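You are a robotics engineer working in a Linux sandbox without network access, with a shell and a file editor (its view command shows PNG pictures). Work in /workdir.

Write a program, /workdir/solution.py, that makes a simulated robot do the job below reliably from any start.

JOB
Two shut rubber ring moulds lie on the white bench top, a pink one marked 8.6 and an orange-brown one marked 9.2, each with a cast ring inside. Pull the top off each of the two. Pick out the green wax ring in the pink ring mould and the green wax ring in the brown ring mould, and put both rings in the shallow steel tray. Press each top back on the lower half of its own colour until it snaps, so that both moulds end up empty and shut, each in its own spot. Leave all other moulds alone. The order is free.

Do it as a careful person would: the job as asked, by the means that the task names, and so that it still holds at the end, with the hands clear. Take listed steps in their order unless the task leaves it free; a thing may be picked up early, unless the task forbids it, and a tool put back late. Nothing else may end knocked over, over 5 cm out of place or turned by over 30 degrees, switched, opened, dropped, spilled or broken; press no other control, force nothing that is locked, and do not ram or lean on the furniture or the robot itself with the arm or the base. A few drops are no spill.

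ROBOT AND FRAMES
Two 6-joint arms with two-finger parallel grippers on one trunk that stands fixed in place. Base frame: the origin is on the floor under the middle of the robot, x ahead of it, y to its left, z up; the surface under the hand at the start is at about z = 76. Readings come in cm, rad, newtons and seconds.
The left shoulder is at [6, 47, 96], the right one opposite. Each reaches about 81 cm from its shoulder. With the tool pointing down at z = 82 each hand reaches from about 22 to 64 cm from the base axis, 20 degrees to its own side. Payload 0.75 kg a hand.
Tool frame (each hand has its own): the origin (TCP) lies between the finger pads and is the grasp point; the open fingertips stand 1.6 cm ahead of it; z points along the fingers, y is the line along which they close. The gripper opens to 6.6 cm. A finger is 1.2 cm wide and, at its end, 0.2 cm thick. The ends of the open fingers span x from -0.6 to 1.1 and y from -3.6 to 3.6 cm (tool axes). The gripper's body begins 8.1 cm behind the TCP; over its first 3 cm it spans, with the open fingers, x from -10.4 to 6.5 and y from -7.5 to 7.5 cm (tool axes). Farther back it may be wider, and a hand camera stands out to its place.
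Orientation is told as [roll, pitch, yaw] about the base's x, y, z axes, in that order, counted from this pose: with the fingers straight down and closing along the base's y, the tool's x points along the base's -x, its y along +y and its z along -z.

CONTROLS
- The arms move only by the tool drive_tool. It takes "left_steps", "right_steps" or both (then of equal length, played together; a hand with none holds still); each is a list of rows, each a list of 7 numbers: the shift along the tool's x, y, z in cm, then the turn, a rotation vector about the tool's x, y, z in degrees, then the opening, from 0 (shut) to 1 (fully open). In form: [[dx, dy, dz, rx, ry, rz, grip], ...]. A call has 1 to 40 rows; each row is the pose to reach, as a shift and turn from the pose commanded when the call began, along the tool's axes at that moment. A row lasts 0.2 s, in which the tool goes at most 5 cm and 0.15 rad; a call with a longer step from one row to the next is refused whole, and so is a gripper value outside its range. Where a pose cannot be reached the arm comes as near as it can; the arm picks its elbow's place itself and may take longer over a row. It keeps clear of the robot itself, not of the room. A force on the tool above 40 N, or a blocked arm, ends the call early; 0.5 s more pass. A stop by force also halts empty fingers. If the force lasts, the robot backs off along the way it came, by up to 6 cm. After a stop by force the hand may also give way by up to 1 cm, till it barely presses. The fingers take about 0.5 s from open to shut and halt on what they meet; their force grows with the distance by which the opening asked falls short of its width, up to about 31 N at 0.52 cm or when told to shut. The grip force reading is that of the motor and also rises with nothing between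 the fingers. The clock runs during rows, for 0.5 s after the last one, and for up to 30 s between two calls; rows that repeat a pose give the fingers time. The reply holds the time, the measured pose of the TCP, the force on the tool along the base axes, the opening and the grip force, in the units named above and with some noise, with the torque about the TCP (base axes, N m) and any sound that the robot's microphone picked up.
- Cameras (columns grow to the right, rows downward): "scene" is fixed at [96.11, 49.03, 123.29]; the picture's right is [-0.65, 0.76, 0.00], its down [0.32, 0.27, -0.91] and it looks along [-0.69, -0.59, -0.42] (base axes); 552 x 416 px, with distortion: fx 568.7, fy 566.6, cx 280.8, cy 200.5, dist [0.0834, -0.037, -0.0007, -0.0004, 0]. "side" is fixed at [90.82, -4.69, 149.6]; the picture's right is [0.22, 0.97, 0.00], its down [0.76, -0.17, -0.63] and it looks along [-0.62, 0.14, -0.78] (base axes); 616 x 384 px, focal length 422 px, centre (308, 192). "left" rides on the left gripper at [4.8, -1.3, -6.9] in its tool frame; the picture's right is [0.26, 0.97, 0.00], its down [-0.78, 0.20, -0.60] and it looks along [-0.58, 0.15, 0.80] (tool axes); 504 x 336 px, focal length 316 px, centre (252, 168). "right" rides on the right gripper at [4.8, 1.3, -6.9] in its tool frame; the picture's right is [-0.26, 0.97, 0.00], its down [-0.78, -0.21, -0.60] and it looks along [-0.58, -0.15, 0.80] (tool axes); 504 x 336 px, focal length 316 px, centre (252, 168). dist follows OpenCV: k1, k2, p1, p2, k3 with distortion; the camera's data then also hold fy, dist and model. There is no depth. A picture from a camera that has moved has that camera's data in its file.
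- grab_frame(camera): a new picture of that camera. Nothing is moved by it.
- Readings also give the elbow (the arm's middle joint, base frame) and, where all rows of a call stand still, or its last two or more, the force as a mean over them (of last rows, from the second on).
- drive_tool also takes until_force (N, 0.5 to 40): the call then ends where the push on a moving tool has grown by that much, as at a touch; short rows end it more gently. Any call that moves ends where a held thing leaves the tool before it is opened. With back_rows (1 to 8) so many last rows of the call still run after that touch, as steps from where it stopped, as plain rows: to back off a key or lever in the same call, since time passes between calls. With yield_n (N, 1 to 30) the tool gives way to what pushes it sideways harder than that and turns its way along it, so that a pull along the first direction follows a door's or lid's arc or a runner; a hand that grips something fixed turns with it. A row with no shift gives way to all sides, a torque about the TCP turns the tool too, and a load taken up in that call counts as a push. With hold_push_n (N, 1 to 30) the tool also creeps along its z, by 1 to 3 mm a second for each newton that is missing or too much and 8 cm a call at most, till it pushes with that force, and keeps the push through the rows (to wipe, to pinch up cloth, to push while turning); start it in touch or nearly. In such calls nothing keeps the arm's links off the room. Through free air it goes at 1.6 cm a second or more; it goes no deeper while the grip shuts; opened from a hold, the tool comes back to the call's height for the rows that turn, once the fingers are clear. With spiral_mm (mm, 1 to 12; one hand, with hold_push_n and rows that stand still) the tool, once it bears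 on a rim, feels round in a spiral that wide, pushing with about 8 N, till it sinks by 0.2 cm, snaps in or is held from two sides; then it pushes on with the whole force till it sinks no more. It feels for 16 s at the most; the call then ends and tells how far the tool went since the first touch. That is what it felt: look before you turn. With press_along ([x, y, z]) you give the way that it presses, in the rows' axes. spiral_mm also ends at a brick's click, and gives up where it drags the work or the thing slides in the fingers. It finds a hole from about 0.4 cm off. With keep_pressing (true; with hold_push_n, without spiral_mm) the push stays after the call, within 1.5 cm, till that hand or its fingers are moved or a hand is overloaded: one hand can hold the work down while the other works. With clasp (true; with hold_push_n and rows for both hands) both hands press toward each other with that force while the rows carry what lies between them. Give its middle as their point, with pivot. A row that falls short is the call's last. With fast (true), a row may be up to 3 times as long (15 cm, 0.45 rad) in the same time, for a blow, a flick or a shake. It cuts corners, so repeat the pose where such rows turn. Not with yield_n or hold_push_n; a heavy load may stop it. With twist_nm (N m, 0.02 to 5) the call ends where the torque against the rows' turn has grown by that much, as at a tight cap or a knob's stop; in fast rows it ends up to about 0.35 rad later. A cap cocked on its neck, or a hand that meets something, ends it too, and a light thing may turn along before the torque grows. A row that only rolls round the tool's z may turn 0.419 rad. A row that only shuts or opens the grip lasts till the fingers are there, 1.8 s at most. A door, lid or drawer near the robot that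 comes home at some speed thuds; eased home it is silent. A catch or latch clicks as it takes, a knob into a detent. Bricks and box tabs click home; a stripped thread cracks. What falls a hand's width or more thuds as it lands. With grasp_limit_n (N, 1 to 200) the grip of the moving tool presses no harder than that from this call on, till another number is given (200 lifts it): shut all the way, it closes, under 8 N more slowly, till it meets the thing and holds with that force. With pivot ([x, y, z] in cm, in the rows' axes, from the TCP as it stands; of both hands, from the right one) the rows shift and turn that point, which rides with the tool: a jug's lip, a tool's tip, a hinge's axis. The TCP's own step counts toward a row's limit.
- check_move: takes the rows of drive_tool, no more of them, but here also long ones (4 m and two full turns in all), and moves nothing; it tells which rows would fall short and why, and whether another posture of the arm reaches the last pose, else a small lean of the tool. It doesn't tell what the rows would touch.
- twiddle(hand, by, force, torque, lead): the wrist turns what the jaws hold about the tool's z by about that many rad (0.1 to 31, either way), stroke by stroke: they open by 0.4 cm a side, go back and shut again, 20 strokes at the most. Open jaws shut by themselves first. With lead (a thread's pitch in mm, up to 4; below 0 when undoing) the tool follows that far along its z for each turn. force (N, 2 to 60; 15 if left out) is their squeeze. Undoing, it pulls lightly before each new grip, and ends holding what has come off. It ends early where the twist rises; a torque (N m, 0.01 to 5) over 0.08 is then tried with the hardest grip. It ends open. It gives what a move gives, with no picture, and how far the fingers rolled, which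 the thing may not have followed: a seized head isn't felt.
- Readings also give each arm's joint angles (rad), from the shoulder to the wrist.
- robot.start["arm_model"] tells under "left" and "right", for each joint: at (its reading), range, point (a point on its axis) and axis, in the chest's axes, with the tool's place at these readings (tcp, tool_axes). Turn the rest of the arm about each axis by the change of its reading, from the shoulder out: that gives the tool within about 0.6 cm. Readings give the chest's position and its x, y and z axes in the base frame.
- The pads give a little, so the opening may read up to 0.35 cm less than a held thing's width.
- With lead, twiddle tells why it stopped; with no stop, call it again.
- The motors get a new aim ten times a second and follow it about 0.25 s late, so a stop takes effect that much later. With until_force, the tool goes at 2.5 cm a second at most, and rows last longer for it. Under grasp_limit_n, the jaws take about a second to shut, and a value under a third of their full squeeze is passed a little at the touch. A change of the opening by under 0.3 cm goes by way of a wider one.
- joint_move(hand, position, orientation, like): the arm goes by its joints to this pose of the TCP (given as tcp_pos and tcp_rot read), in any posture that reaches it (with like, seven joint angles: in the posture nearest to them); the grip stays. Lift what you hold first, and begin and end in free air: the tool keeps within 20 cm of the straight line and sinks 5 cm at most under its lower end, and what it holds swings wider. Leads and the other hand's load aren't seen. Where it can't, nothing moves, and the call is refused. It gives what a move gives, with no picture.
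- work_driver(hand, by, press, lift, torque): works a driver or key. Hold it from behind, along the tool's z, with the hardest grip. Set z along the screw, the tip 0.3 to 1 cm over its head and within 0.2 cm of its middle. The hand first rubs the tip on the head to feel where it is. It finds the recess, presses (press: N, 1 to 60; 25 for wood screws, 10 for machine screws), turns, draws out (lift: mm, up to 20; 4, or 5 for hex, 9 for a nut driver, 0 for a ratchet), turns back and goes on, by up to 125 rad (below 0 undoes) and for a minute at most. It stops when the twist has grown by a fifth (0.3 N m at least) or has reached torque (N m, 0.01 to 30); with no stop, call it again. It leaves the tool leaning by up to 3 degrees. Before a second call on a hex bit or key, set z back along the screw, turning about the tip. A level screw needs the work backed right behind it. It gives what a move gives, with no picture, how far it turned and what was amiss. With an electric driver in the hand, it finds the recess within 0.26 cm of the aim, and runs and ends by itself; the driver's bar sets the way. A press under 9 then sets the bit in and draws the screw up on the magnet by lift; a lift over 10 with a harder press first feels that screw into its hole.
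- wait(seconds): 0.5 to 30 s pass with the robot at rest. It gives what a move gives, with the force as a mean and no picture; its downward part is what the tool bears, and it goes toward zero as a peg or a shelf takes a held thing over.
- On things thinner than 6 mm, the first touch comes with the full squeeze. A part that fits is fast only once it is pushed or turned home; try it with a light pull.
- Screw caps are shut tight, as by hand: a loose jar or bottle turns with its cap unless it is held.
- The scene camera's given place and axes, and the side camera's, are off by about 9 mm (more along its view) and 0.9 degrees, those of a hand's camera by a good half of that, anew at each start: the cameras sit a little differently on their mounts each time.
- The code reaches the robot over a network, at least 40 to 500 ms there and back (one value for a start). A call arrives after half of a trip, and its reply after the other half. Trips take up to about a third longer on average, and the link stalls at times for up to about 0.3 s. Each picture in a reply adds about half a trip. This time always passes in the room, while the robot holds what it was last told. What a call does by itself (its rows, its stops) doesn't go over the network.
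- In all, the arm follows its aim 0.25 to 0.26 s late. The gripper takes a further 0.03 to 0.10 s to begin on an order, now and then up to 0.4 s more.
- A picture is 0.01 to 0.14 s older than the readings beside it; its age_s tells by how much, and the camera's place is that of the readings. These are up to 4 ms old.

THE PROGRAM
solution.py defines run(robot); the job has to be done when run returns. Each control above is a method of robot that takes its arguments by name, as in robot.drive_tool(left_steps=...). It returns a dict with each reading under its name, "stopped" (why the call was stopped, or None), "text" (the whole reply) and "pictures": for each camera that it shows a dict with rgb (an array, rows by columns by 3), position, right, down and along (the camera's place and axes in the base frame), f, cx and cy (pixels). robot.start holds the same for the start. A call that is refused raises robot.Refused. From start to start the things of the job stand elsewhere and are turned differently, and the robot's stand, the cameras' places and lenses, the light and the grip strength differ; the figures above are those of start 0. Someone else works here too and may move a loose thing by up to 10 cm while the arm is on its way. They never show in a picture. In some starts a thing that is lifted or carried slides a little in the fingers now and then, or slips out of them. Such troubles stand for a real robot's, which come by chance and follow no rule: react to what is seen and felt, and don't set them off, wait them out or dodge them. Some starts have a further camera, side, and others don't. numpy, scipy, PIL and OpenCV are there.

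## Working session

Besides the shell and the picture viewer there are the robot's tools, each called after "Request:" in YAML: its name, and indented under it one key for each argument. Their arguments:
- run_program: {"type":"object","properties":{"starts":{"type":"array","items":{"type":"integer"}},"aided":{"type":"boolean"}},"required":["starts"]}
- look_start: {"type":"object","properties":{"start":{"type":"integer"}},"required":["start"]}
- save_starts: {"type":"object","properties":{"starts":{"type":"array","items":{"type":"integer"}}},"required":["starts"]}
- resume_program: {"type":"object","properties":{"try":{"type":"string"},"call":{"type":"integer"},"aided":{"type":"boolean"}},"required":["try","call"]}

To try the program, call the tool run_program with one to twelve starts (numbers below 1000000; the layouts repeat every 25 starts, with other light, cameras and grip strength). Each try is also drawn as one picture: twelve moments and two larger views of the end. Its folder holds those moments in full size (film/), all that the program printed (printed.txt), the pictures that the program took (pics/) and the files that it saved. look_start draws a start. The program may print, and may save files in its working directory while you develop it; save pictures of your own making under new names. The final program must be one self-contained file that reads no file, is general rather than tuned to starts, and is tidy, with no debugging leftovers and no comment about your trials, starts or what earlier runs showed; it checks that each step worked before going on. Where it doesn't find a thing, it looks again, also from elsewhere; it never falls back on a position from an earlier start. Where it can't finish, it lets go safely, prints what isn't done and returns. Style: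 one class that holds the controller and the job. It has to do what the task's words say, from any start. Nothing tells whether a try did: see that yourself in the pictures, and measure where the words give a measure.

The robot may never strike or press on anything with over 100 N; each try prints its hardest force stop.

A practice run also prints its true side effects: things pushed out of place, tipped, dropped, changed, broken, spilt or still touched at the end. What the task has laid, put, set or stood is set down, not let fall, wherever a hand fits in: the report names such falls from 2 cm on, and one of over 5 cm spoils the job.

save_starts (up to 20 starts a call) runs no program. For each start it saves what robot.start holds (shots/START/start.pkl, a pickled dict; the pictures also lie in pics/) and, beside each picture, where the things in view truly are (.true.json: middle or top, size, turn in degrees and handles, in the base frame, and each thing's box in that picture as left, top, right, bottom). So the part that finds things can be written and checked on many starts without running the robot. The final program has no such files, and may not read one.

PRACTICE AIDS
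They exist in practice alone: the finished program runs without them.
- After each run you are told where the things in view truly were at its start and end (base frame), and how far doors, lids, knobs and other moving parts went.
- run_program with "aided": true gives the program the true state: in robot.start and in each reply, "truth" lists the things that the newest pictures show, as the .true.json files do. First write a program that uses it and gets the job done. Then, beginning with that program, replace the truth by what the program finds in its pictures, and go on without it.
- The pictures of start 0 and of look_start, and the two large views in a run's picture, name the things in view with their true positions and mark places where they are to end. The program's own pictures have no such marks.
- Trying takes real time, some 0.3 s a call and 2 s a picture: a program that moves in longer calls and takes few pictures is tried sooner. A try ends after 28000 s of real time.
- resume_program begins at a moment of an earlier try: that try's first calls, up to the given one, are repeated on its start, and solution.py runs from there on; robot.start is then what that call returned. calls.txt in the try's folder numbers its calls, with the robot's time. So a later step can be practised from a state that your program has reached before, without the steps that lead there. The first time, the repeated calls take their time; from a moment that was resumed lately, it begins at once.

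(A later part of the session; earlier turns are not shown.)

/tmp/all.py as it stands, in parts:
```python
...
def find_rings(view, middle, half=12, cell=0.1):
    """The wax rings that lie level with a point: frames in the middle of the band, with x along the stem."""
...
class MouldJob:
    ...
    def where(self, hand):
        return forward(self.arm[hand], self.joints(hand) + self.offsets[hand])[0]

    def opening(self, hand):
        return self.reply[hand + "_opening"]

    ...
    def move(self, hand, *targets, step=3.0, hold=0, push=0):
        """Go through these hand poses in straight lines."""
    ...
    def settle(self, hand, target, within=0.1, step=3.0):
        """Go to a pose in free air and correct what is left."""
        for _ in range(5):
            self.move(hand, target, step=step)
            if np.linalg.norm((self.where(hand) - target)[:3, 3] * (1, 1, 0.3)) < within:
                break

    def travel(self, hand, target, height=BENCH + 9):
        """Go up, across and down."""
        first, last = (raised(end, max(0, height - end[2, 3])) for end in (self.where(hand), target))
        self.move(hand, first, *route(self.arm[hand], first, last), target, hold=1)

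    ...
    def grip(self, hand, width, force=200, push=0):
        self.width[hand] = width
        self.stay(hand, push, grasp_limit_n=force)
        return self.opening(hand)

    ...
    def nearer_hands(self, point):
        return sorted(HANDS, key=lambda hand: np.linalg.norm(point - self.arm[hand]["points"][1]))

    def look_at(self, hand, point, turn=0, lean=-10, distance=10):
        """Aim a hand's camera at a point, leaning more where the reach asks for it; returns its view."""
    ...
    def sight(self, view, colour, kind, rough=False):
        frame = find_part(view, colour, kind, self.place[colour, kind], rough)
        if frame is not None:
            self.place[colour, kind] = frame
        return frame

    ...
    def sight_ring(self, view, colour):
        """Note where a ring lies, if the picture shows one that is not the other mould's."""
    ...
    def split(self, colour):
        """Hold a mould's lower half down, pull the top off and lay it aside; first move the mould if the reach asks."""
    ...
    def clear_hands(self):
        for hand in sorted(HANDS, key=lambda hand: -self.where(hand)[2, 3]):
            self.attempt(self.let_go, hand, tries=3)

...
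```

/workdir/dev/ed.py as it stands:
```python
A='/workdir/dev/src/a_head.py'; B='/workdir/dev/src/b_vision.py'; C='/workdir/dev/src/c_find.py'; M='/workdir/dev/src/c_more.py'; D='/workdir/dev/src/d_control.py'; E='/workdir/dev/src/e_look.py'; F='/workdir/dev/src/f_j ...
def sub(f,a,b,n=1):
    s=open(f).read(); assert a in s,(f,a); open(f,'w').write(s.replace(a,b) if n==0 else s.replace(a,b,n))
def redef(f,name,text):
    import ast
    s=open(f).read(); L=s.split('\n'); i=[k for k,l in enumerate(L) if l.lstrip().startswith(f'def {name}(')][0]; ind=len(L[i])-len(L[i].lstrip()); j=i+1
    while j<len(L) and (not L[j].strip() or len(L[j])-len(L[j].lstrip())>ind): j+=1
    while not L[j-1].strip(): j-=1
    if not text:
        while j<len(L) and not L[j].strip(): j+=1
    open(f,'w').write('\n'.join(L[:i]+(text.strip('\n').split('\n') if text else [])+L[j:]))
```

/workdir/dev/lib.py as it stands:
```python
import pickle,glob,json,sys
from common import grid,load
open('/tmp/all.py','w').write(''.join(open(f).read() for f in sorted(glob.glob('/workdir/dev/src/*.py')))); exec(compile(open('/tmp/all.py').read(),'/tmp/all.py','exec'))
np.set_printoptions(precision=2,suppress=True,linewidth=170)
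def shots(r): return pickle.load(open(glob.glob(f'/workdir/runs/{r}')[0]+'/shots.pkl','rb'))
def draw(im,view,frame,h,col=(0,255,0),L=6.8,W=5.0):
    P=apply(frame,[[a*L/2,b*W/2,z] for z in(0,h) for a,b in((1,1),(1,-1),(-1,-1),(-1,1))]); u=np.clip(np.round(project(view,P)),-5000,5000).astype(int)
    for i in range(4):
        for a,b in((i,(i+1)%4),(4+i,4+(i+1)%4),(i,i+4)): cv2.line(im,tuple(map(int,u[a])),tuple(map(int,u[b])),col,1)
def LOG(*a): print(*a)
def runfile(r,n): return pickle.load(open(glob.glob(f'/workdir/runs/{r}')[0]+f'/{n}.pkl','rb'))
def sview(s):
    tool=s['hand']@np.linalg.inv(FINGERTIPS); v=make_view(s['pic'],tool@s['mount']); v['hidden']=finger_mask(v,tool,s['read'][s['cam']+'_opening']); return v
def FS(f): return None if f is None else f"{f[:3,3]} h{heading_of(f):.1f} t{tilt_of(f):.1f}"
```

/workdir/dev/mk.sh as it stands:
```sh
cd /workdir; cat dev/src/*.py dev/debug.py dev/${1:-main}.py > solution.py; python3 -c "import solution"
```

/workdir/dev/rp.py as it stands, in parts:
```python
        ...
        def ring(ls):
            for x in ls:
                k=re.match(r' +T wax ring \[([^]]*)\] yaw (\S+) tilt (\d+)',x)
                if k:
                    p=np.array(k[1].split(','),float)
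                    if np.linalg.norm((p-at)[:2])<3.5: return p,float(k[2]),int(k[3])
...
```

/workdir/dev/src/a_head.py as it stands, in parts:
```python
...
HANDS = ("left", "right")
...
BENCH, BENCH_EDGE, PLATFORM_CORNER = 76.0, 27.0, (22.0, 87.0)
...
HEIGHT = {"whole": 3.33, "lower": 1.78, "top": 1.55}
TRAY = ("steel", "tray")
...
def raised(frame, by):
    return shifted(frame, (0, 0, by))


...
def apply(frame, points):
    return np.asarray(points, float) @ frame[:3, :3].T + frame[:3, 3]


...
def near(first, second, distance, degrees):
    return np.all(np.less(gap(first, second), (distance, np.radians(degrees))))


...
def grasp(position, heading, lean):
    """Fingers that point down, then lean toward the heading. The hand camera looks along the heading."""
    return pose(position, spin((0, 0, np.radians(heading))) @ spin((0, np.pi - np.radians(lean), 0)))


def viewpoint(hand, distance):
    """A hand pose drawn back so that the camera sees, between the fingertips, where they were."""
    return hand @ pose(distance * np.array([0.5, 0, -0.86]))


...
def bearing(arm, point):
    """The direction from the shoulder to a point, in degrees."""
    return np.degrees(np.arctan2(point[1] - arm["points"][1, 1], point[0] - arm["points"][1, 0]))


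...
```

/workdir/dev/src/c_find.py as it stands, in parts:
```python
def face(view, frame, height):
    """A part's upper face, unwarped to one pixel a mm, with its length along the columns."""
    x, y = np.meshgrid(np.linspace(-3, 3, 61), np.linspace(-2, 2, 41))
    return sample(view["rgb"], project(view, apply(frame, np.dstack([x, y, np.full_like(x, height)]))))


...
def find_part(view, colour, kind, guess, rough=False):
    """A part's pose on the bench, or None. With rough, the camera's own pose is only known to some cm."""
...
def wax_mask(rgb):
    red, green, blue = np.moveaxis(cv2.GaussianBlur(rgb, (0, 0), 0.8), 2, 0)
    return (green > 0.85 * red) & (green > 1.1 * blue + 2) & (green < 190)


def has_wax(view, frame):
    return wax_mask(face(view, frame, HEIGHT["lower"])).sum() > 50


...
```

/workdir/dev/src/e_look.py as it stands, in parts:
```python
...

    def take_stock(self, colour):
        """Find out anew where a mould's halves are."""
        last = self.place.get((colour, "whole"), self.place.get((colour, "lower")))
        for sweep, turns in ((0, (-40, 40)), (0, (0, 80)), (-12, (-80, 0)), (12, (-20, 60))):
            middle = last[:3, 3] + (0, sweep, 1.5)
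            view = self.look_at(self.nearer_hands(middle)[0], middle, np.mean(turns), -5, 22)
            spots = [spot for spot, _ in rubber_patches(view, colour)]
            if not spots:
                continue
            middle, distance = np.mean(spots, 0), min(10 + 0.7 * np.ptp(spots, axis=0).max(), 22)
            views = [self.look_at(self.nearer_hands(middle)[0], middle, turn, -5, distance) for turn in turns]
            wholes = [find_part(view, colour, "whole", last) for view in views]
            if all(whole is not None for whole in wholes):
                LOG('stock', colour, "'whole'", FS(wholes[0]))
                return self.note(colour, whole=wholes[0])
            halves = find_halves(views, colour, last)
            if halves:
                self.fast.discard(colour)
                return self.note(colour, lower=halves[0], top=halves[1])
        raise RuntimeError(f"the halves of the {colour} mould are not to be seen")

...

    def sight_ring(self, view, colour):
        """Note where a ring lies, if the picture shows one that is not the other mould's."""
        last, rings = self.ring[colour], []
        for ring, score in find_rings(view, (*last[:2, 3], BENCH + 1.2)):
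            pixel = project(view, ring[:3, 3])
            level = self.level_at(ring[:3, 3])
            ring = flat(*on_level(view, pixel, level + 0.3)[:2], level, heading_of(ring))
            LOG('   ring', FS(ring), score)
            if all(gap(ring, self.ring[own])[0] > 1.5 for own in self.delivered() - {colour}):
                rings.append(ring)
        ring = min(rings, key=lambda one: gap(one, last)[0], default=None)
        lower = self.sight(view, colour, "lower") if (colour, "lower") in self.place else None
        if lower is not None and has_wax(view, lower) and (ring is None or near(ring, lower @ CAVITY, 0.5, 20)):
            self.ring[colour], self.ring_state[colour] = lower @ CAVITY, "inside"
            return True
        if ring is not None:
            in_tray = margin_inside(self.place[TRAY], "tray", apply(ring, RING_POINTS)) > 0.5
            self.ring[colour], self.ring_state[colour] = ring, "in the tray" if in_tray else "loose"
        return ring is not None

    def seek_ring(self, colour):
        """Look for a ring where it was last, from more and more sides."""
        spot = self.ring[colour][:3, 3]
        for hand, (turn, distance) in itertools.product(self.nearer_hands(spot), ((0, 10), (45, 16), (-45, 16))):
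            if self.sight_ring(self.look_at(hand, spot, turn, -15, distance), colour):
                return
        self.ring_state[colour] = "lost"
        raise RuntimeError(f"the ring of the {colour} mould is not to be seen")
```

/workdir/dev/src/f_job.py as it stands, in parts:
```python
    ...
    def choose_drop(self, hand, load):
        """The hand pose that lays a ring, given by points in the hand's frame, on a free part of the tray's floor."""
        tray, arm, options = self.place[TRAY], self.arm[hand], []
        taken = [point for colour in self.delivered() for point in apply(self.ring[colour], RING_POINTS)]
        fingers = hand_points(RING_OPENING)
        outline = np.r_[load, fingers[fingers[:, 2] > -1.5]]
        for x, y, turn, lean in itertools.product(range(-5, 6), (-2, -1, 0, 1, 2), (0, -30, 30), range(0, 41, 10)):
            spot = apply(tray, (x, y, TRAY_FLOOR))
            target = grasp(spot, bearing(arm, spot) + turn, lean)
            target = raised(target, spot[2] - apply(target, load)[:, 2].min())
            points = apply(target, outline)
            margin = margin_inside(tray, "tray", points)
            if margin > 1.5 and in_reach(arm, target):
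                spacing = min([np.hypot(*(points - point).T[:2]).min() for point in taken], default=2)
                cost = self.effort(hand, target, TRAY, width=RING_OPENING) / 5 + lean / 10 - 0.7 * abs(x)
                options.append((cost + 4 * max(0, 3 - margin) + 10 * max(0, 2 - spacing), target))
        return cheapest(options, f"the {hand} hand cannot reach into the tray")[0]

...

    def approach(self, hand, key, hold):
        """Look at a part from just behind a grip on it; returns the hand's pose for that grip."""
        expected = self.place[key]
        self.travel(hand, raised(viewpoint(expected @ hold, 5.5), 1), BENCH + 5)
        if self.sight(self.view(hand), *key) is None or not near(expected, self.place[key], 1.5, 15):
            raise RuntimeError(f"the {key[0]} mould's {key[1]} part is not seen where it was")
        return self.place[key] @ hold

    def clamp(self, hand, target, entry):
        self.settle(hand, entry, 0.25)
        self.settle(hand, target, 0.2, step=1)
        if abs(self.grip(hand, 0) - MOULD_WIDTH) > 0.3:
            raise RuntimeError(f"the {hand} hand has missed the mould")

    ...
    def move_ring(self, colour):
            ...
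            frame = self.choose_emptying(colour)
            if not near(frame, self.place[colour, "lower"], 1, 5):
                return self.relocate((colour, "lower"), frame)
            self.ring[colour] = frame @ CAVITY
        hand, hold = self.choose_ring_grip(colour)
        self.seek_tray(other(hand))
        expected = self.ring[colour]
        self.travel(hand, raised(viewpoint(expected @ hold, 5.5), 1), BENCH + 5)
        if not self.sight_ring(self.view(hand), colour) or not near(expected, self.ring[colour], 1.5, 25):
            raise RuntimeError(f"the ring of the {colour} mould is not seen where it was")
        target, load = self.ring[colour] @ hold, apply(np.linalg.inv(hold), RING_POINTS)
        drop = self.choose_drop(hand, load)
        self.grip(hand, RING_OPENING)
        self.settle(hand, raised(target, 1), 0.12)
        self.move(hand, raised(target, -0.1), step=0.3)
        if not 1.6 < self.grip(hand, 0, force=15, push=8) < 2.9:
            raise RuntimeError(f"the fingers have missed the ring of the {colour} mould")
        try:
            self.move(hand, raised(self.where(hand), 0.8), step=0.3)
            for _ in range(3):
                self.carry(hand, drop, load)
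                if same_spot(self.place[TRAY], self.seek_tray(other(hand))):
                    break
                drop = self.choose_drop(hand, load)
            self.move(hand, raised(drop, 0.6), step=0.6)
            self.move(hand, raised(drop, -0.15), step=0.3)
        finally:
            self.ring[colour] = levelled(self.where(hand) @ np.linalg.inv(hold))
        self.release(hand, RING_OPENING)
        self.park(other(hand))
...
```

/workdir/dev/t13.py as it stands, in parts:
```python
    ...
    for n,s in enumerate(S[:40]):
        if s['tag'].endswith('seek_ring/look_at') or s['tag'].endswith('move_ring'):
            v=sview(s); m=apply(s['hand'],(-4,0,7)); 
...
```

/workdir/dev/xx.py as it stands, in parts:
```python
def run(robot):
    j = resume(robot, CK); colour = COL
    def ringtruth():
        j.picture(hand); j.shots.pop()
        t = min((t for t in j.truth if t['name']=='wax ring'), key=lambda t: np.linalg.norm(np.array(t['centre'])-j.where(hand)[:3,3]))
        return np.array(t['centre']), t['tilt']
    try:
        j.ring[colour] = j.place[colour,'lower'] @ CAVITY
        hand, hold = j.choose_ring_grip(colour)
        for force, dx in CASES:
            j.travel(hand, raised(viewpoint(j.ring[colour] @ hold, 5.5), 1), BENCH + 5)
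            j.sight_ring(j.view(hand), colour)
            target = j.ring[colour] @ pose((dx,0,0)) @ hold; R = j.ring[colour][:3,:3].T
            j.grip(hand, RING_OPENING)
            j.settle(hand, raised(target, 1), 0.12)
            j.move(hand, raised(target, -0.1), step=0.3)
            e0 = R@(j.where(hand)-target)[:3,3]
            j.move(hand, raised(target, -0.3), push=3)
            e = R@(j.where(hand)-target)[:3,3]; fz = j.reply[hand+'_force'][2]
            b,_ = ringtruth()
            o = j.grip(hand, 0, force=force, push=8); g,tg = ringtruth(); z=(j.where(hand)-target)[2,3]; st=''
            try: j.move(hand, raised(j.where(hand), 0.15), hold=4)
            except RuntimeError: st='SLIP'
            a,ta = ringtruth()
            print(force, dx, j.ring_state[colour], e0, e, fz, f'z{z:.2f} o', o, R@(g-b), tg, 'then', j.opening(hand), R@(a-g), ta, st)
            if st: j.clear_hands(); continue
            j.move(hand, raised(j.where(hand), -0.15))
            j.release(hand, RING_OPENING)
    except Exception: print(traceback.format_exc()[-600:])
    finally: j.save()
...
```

Request:
resume_program:
  try: "018_start104"
  call: 148
  aided: true

```text
start 104: the program ran to its end; ended at 390 s after 156 calls; force stops 0; side effects: cooling mould was pushed out of place; picture: runs/019_start104/film.png
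truly, at the start (base frame, cm): ring mould middle [40.0, 14.0, 77.0], turned -90.0 degrees; steel ring tray top [54.0, 3.8, 76.3], turned -83.0 degrees; ring mould middle [40.0, 0.0, 77.0], turned 0.0 degrees; emergency stop middle [50.5, 46.3, 105.7], slid to 0.0 (shut 0.0, open 0.7); mould top middle [40.0, 0.0, 78.5], turned 0.0 degrees; power switch middle [49.5, 47.2, 96.4], turned to 90.0 degrees (shut 0.0, open 90.0); heat key middle [54.7, 51.0, 98.9], slid to -0.0 (shut 0.0, open 0.2); bench scale tare button middle [53.4, -22.5, 77.9], slid to -0.0 (shut 0.0, open 0.2); mould top middle [40.0, 14.0, 78.5], turned -90.0 degrees; zero key middle [54.3, 51.3, 96.3], slid to -0.0 (shut 0.0, open 0.2); fan key middle [56.7, 53.2, 98.9], slid to -0.0 (shut 0.0, open 0.2); talc tin lid middle [54.5, 20.0, 77.8], turned -90.0 degrees; talc tin middle [54.5, 20.0, 77.1], turned -90.0 degrees; steel ring tray middle [54.0, 3.8, 76.8], turned -83.0 degrees; rubber stamp middle [54.0, -34.0, 79.6], turned -84.0 degrees; bench scale middle [62.0, -17.0, 76.9], turned -90.0 degrees
truly, at the end (base frame, cm): ring mould middle [38.1, 14.5, 77.0], turned -49.0 degrees; wax ring middle [39.0, 15.2, 77.6], turned -49.0 degrees; steel ring tray top [54.0, 3.8, 76.3], turned -83.0 degrees; ring mould middle [40.0, 0.0, 77.0], turned 0.0 degrees; wax ring middle [55.0, 3.2, 76.7], turned -45.0 degrees; mould top middle [35.8, 21.4, 76.8], turned -46.0 degrees; mould top middle [40.0, 0.0, 78.5], turned 0.0 degrees; talc tin lid middle [54.5, 20.0, 77.8], turned -90.0 degrees; talc tin middle [54.5, 20.0, 77.1], turned -90.0 degrees; steel ring tray middle [54.0, 3.8, 76.8], turned -83.0 degrees; rubber stamp middle [54.0, -34.0, 79.6], turned -84.0 degrees; bench scale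 tare button middle [53.4, -22.5, 77.9], slid to -0.0 (shut 0.0, open 0.2); wax offcut middle [65.2, 9.7, 76.4], turned -50.0 degrees; ink pad middle [57.0, -48.0, 76.8], turned -90.0 degrees; scrap wax tub middle [70.0, 21.0, 78.7], turned -95.0 degrees; ring size mandrel middle [72.0, 2.0, 83.7], turned -90.0 degrees
truly, parts that move: emergency stop slides from 0 (shut) to 7 (open) mm: 0 at the start, 0 to 0 on the way, 0 at the end; power switch turns from 0 (shut) to 90 (open) degrees: 90 at the start, 90 to 90 on the way, 90 at the end; heat key slides from 0 (shut) to 2 (open) mm: -0 at the start, -0 to -0 on the way, -0 at the end; bench scale tare button slides from 0 (shut) to 2 (open) mm: -0 at the start, -0 to -0 on the way, -0 at the end; zero key slides from 0 (shut) to 2 (open) mm: -0 at the start, -0 to -0 on the way, -0 at the end; fan key slides from 0 (shut) to 2 (open) mm: -0 at the start, -0 to -0 on the way, -0 at the end
15 0 inside [0.29 0.06 0.39] [ 0.28  0.24 -0.07] 5.3 z-0.21 o 2.22 [ 0.06  0.5  -0.  ] 4 then 2.21 [0.21 0.22 0.5 ] 4 
15 0.3 inside [0.49 0.02 0.44] [ 0.47  0.18 -0.08] 4.1 z-0.21 o 2.25 [0.04 0.5  0.  ] 3 then 0.66 [-0.31  0.41  0.  ] 4 SLIP
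15 0.6 inside [ 0.08 -0.07 -0.04] [ 0.08 -0.03 -0.23] 9.4 z-0.23 o 2.22 [ 0.06  0.08 -0.  ] 4 then 2.22 [ 0.  -0.   0.1] 4 
15 0.9 inside [-0.06 -0.04 -0.1 ] [-0.06 -0.02 -0.26] 11.9 z-0.22 o 2.24 [-0.01  0.14  0.  ] 3 then 0.0 [-1.    0.04  0.  ] 4 SLIP
15 -0.3 inside [-0.01  0.02 -0.07] [-0.01  0.   -0.19] 9.3 z-0.20 o 2.24 [0. 0. 0.] 5 then 2.23 [ 0.  -0.   0.1] 5 
15 0.15 inside [ 0.01 -0.02 -0.06] [ 0.05 -0.12 -0.18] 10.3 z-0.21 o 2.25 [ 0.06  0.08 -0.  ] 4 then 2.23 [-0.08  0.06  0.1 ] 4 
15 0.45 inside [ 0.01 -0.17  0.03] [-0.   -0.06 -0.21] 8.3 z-0.21 o 2.21 [ 0.07  0.08 -0.  ] 5 then 2.17 [0.  0.  0.1] 5 
15 -0.6 inside [-0.01  0.04 -0.14] [-0.01 -0.02 -0.2 ] 10.9 z-0.22 o 2.24 [-0.01  0.14  0.  ] 5 then 2.17 [ 0.06  0.08 -0.  ] 4 
15 0 inside [ 0.05  0.1  -0.13] [ 0.07  0.12 -0.21] 9.7 z-0.21 o 2.23 [-0.01  0.14  0.  ] 6 then 2.22 [ 0.  -0.   0.1] 6
```

```bash
cd /workdir; grep -l "cooling" -r shots/*/pics/*.true.json start0 2>/dev/null | head -3; grep -h -o '"name": "[^"]*mould[^"]*"' -r shots/*/pics/*.true.json | sort | uniq -c; sed -n 145,150p runs/018_start104/calls.txt | cut -c1-100
python3 - <<'EOF'
s=open('dev/x4.py').read()
s=s.replace("        j.ring[colour] = j.place","        j.clear_hands()\n        j.ring[colour] = j.place")
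s=s.replace("for force, dx in","for force, dx, deep in")
s=s.replace("            j.move(hand, raised(target, -0.3), push=3)\n","            if deep: j.move(hand, raised(target, -0.3), push=3)\n")
s=s.replace("force=force, push=8)","force=force, push=8*deep)")
s=s.replace("raised(j.where(hand), 0.15), hold=4)","raised(at, 0.8), step=0.3)").replace("st=''","st=''; at=j.where(hand)")
s=s.replace("            j.move(hand, raised(j.where(hand), -0.15))\n","            j.settle(hand, raised(at, 0.5), 0.07); j.move(hand, raised(at, 0.1), step=0.2)\n")
open('dev/x4.py','w').write(s)
EOF
(cat dev/x4.py; echo "CK='/workdir/runs/018_start122/c146.pkl'; COL='pink'; CASES=[(15,d,1) for d in (0,0.3,-0.3,0,0.3,-0.3,0,0.15,-0.5,0.5)]+[(15,d,0) for d in (0,0.3,0,0.3,0,0.3)]") > dev/xx.py; sh dev/mk.sh xx
```

```text
    204 "name": "mould top"
    204 "name": "ring mould"
145 222.8 s drive_tool
146 224.0 s drive_tool
147 225.4 s drive_tool
148 226.4 s drive_tool
149 230.5 s drive_tool
150 230.6 s grab_frame
```

Request:
resume_program:
  try: "018_start122"
  call: 146
  aided: true

```text
start 122: the program ran to its end; ended at 548 s after 296 calls; force stops 0; side effects: cooling mould was pushed out of place; picture: runs/020_start122/film.png
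truly, at the start (base frame, cm): ring mould middle [40.0, 14.0, 77.0], turned -90.0 degrees; wax ring middle [41.1, 14.0, 77.6], turned -90.0 degrees; steel ring tray top [53.0, 4.2, 76.3], turned -92.0 degrees; ring mould middle [40.0, 0.0, 77.0], turned 0.0 degrees; mould top middle [40.0, 0.0, 78.5], turned 0.0 degrees; mould top middle [40.0, 14.0, 78.5], turned -90.0 degrees; bench scale tare button middle [53.4, -22.5, 77.9], slid to -0.0 (shut 0.0, open 0.2); steel ring tray middle [53.0, 4.2, 76.8], turned -92.0 degrees; bench scale middle [62.0, -17.0, 76.9], turned -90.0 degrees; talc tin lid middle [54.5, 20.0, 77.8], turned -90.0 degrees; rubber stamp middle [54.0, -34.0, 79.6], turned -84.0 degrees; talc tin middle [54.5, 20.0, 77.1], turned -90.0 degrees; heat key middle [54.7, 51.0, 98.9], slid to -0.0 (shut 0.0, open 0.2); wax offcut middle [65.2, 9.7, 76.4], turned -50.0 degrees; ring size mandrel middle [72.0, 2.0, 83.7], turned -90.0 degrees
truly, at the end (base frame, cm): ring mould middle [40.1, 14.8, 77.0], turned -43.0 degrees; wax ring middle [40.9, 15.6, 77.6], turned -42.0 degrees; steel ring tray top [53.0, 4.2, 76.3], turned -92.0 degrees; ring mould middle [40.1, -0.2, 77.0], turned 1.0 degrees; wax ring middle [52.5, 6.8, 76.7], turned 49.0 degrees; mould top middle [35.7, 21.1, 76.8], turned -46.0 degrees; rubber stamp middle [54.0, -34.0, 79.6], turned -84.0 degrees; bench scale tare button middle [53.4, -22.5, 77.9], slid to -0.0 (shut 0.0, open 0.2); talc tin lid middle [54.5, 20.0, 77.8], turned -90.0 degrees; talc tin middle [54.5, 20.0, 77.1], turned -90.0 degrees; ink pad middle [57.0, -48.0, 76.8], turned -90.0 degrees; bench scale middle [62.0, -17.0, 76.9], turned -90.0 degrees; mould top middle [40.1, -0.2, 78.5], turned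 0.0 degrees; batch card middle [69.0, -36.0, 76.0], its own corners [[64.4, -29.7, 76.0], [65.1, -42.7, 76.0], [73.6, -42.3, 76.0], [72.9, -29.3, 76.0]], 100% lying open; steel ring tray middle [53.0, 4.2, 76.8], turned -92.0 degrees; scrap wax tub middle [70.0, 21.0, 78.7], turned -95.0 degrees
truly, parts that move: bench scale tare button slides from 0 (shut) to 2 (open) mm: -0 at the start, -0 to -0 on the way, -0 at the end; heat key slides from 0 (shut) to 2 (open) mm: -0 at the start, -0 to -0 on the way, -0 at the end; fan key slides from 0 (shut) to 2 (open) mm: -0 at the start, -0 to -0 on the way, -0 at the end
15 0 inside [ 0.   -0.01 -0.04] [ 0.02  0.03 -0.18] 7.9 z-0.18 o 2.23 [ 0.07 -0.07 -0.  ] 4 then 2.18 [ 0.  -0.   0.8] 4 
15 0.3 inside [-0.01  0.05 -0.02] [ 0.01  0.08 -0.18] 8.1 z-0.19 o 2.25 [0. 0. 0.] 4 then 2.2 [-0.    0.14  0.7 ] 4 
15 -0.3 inside [ 0.05  0.05 -0.12] [ 0.04  0.07 -0.19] 9.2 z-0.18 o 2.24 [0.07 0.07 0.1 ] 9 then 2.24 [-0.    0.14  0.7 ] 9 
15 0 inside [-0.02 -0.04 -0.09] [ 0.01 -0.06 -0.2 ] 15.1 z-0.18 o 2.23 [-0.07  0.07  0.  ] 8 then 2.23 [ 0.07 -0.07  0.6 ] 8 
15 0.3 inside [ 0.01  0.06 -0.18] [ 0.01  0.04 -0.18] 4.1 z-0.18 o 2.24 [-0.    0.14  0.  ] 9 then 2.21 [ 0.  -0.   0.8] 9 
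15 -0.3 inside [-0.08  0.06 -0.16] [-0.08  0.05 -0.18] 11.8 z-0.17 o 2.24 [ 0.07  0.07 -0.  ] 13 then 2.22 [ 0.07 -0.07  0.6 ] 13 
15 0 inside [ 0.01 -0.26  0.08] [-0.01 -0.01 -0.17] 7.8 z-0.21 o 2.2 [-0.07  0.07 -0.2 ] 9 then 2.23 [0.07 0.07 0.7 ] 9 
15 0.15 inside [-0.01 -0.04 -0.1 ] [ 0.    0.   -0.21] 12.6 z-0.17 o 2.22 [ 0.07  0.21 -0.1 ] 13 then 2.22 [-0.07  0.07  0.7 ] 13 
15 -0.5 inside [-0.03  0.03 -0.08] [-0.04  0.02 -0.21] 11.0 z-0.19 o 2.2 [-0.07 -0.21 -0.4 ] 5 then 2.2 [ 0.07 -0.07  0.8 ] 5 
15 0.5 inside [-0.06 -0.   -0.11] [-0.03 -0.02 -0.18] 9.4 z-0.17 o 2.23 [ 0.07  0.07 -0.1 ] 8 then 2.22 [-0.    0.14  0.7 ] 8 
15 0 inside [ 0.02 -0.03 -0.06] [ 0.02 -0.03 -0.06] 6.3 z-0.08 o 2.23 [ 0.07  0.07 -0.  ] 6 then 2.23 [-0.07  0.07  0.8 ] 6 
15 0.3 inside [ 0.07 -0.1  -0.07] [ 0.07 -0.1  -0.07] 4.1 z-0.09 o 2.2 [ 0.14 -0.14 -0.  ] 4 then 0.06 [ 0.21  0.07 -0.  ] 4 SLIP
15 0 inside [ 0.05  0.05 -0.01] [ 0.05  0.05 -0.01] 5.5 z-0.13 o 2.23 [ 0.14  0.   -0.  ] 3 then 2.22 [0.07 0.07 0.7 ] 3 
15 0.3 inside [-0.01 -0.22  0.11] [-0.01 -0.22  0.11] 5.7 z0.10 o 2.21 [ 0.07  0.07 -0.  ] 4 then 2.21 [ 0.  -0.   0.8] 4 
15 0 inside [-0.01  0.01  0.02] [-0.01  0.01  0.02] 5.7 z0.13 o 1.74 [-0.    0.14  0.  ] 4 then 0.0 [0. 0. 0.] 4 
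15 0.3 inside [-0.04 -0.01 -0.05] [-0.04 -0.01 -0.05] 6.1 z-0.07 o 2.22 [ 0.14 -0.   -0.  ] 4 then 0.1 [ 0.29  0.28 -0.  ] 4 SLIP
```

```bash
cd /workdir/dev; cat > /tmp/e.py <<'EOF'
from ed import *
sub(F,'''        self.move(hand, raised(target, -0.1), step=0.3)
        if not 1.6 < self.grip(hand, 0, force=15, push=8) < 2.9:
            raise RuntimeError(f"the fingers have missed the ring of the {colour} mould")
        try:
            self.move(hand, raised(self.where(hand), 0.8), step=0.3)
''','''        self.move(hand, raised(target, -0.1), step=0.3)
        self.move(hand, raised(target, -0.3), push=3)
        self.grip(hand, 0, force=15, push=8)
        try:
            self.move(hand, raised(self.where(hand), 0.8), step=0.3)
            if not 1.6 < self.opening(hand) < 2.9:
                raise RuntimeError(f"the fingers have missed the ring of the {colour} mould")
''')
sub(F,'''            target = grasp(spot, bearing(arm, spot) + turn, lean)
            target = raised(target, spot[2] - apply(target, load)[:, 2].min())
            points = apply(target, outline)
''','''            target, upright = (grasp(spot, bearing(arm, spot) + turn, angle) for angle in (lean, 0))
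            target = raised(target, spot[2] - apply(target, load)[:, 2].min())
            points = np.r_[apply(target, outline), apply(upright, load)]
''')
sub(F,"lean / 10 - 0.7 * abs(x)","lean / 10 - abs(x)")
sub(F,"4 * max(0, 3 - margin)","4 * max(0, 2.6 - margin)")
redef(E,'seek_ring','''
    def seek_ring(self, colour):
        """Look for a ring where it was last, then by its mould and in the tray, from more and more sides."""
        spots = [frame[:3, 3] for frame in (self.ring[colour], self.base_of(colour), self.place[TRAY])]
        for (rank, turn, distance), spot in itertools.product(((0, 0, 10), (1, 0, 14), (0, 50, 16), (0, -50, 16)), spots):
            if self.sight_ring(self.look_at(self.nearer_hands(spot)[rank], spot, turn, -15, distance), colour, spot):
                return
        self.ring_state[colour] = "lost"
        raise RuntimeError(f"the ring of the {colour} mould is not to be seen")
''')
sub(E,'def sight_ring(self, view, colour):','def sight_ring(self, view, colour, spot):')
sub(E,'"""Note where a ring lies, if the picture shows one that is not the other mould\'s."""','"""Note where a ring lies, if the picture shows one round a spot that is not the other mould\'s."""')
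sub(E,'find_rings(view, (*last[:2, 3], BENCH + 1.2))','find_rings(view, (*spot[:2], BENCH + 1.2))')
sub(F,'self.sight_ring(self.view(hand), colour) or','self.sight_ring(self.view(hand), colour, expected[:3, 3]) or')
sub(E,'last = self.place.get((colour, "whole"), self.place.get((colour, "lower")))','last = self.base_of(colour)')
sub(E,'''    def take_stock(''','''    def base_of(self, colour):
        return self.place.get((colour, "whole"), self.place.get((colour, "lower")))

    def take_stock(''')
redef(F,'approach','''
    def approach(self, hand, key, hold):
        """Look at a part from just behind a grip on it; returns the hand's pose for that grip."""
        expected = self.place[key]
        self.travel(hand, raised(viewpoint(expected @ hold, 5.5), 1), BENCH + 5)
        view = self.view(hand)
        if self.sight(view, *key) is None or not near(expected, self.place[key], 1.5, 15):
            raise RuntimeError(f"the {key[0]} mould's {key[1]} part is not seen where it was")
        if key[1] == "lower" and self.ring_state[key[0]] != "inside" and has_wax(view, self.place[key]):
            self.ring_state[key[0]] = "inside"
            raise RuntimeError(f"the {key[0]} mould is not empty")
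        return self.place[key] @ hold
''')
EOF
PYTHONPATH=. python3 /tmp/e.py; cat > t16.py <<'EOF'
from lib import *
import lib
lib.LOG=lambda *a:None
for d in sorted(glob.glob('/workdir/runs/01[78]*')):
    out=[]
    for s in shots(d.split('/')[-1]):
        if s['cam'] not in HANDS: continue
        for (c,k),f in s['place'].items():
            if k=='lower' and ('approach' in s['tag'] or s['tag'].endswith('move_ring')):
                v=sview(s); g=find_part(v,c,k,f)
                if g is not None: out.append(f"{s['tag'].split('/')[1][:2]}{c[0]}{wax_mask(face(v,g,HEIGHT['lower'])).sum()}")
    print(d[-12:],' '.join(out))
EOF
python3 t16.py
```

```text
Traceback (most recent call last):
  File "/workdir/dev/t16.py", line 11, in <module>
    if g is not None: out.append(f"{s['tag'].split('/')[1][:2]}{c[0]}{wax_mask(face(v,g,HEIGHT['lower'])).sum()}")
                                    ~~~~~~~~~~~~~~~~~~~^^^
IndexError: list index out of range
```

```bash
cd /workdir/dev; sed -i "s|s\['tag'\].split('/')\[1\]\[:2\]|s['tag'].replace('finish/','')[:2]|" t16.py; python3 t16.py
```

```text
017_start102 mob196 shb0 mop167 shp0
017_start103 mob240 shb0 mop154 shp0
017_start104 mob196 shb0
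017_start105 mob221 shb0 mop164 shp0
017_start108 mob227 shb0 mop163 shp0
017_start110 mob198 shb0 mop150 shp0
017_start111 mob218 mop153 mop154 mop149 mop141 mop142 mop144 mop146 mop142 mop137 mop138
017_start112 mob209 shb0 mop170 mop171 shp0
017_start115 mob196 shb0 shb0 mop173 shp0 shp0 shp0 shp0 shp0 shp0 shp0 shp0 shp0 shp0 shp0 shp0 shp0
017_start116 mob209 shb0 mop159 mop167 shp0
018_start104 mob193 shb0 mop164 mop170 mop167 shp0
018_start111 nib181 mob220 shb0 mop151 shp0
018_start115 mob189 shb0 mop181 shp0
018_start117 mob219 shb0 mop163 shp0
018_start118 mob178 shb0 mop179 mop158 shp146
018_start119 mob192 shb0 mop174 shp0
018_start120 mob193 shb0 mop158 mop166 shp0
018_start121 mob191 shb0 mop160 shp0 shp0
018_start122 mob230 shb0 mop157 mop230 shp0
018_start123 mob226 shb0 mop167 shp0
```

```bash
cd /workdir; sh dev/mk.sh
```

```text
(no output)
```

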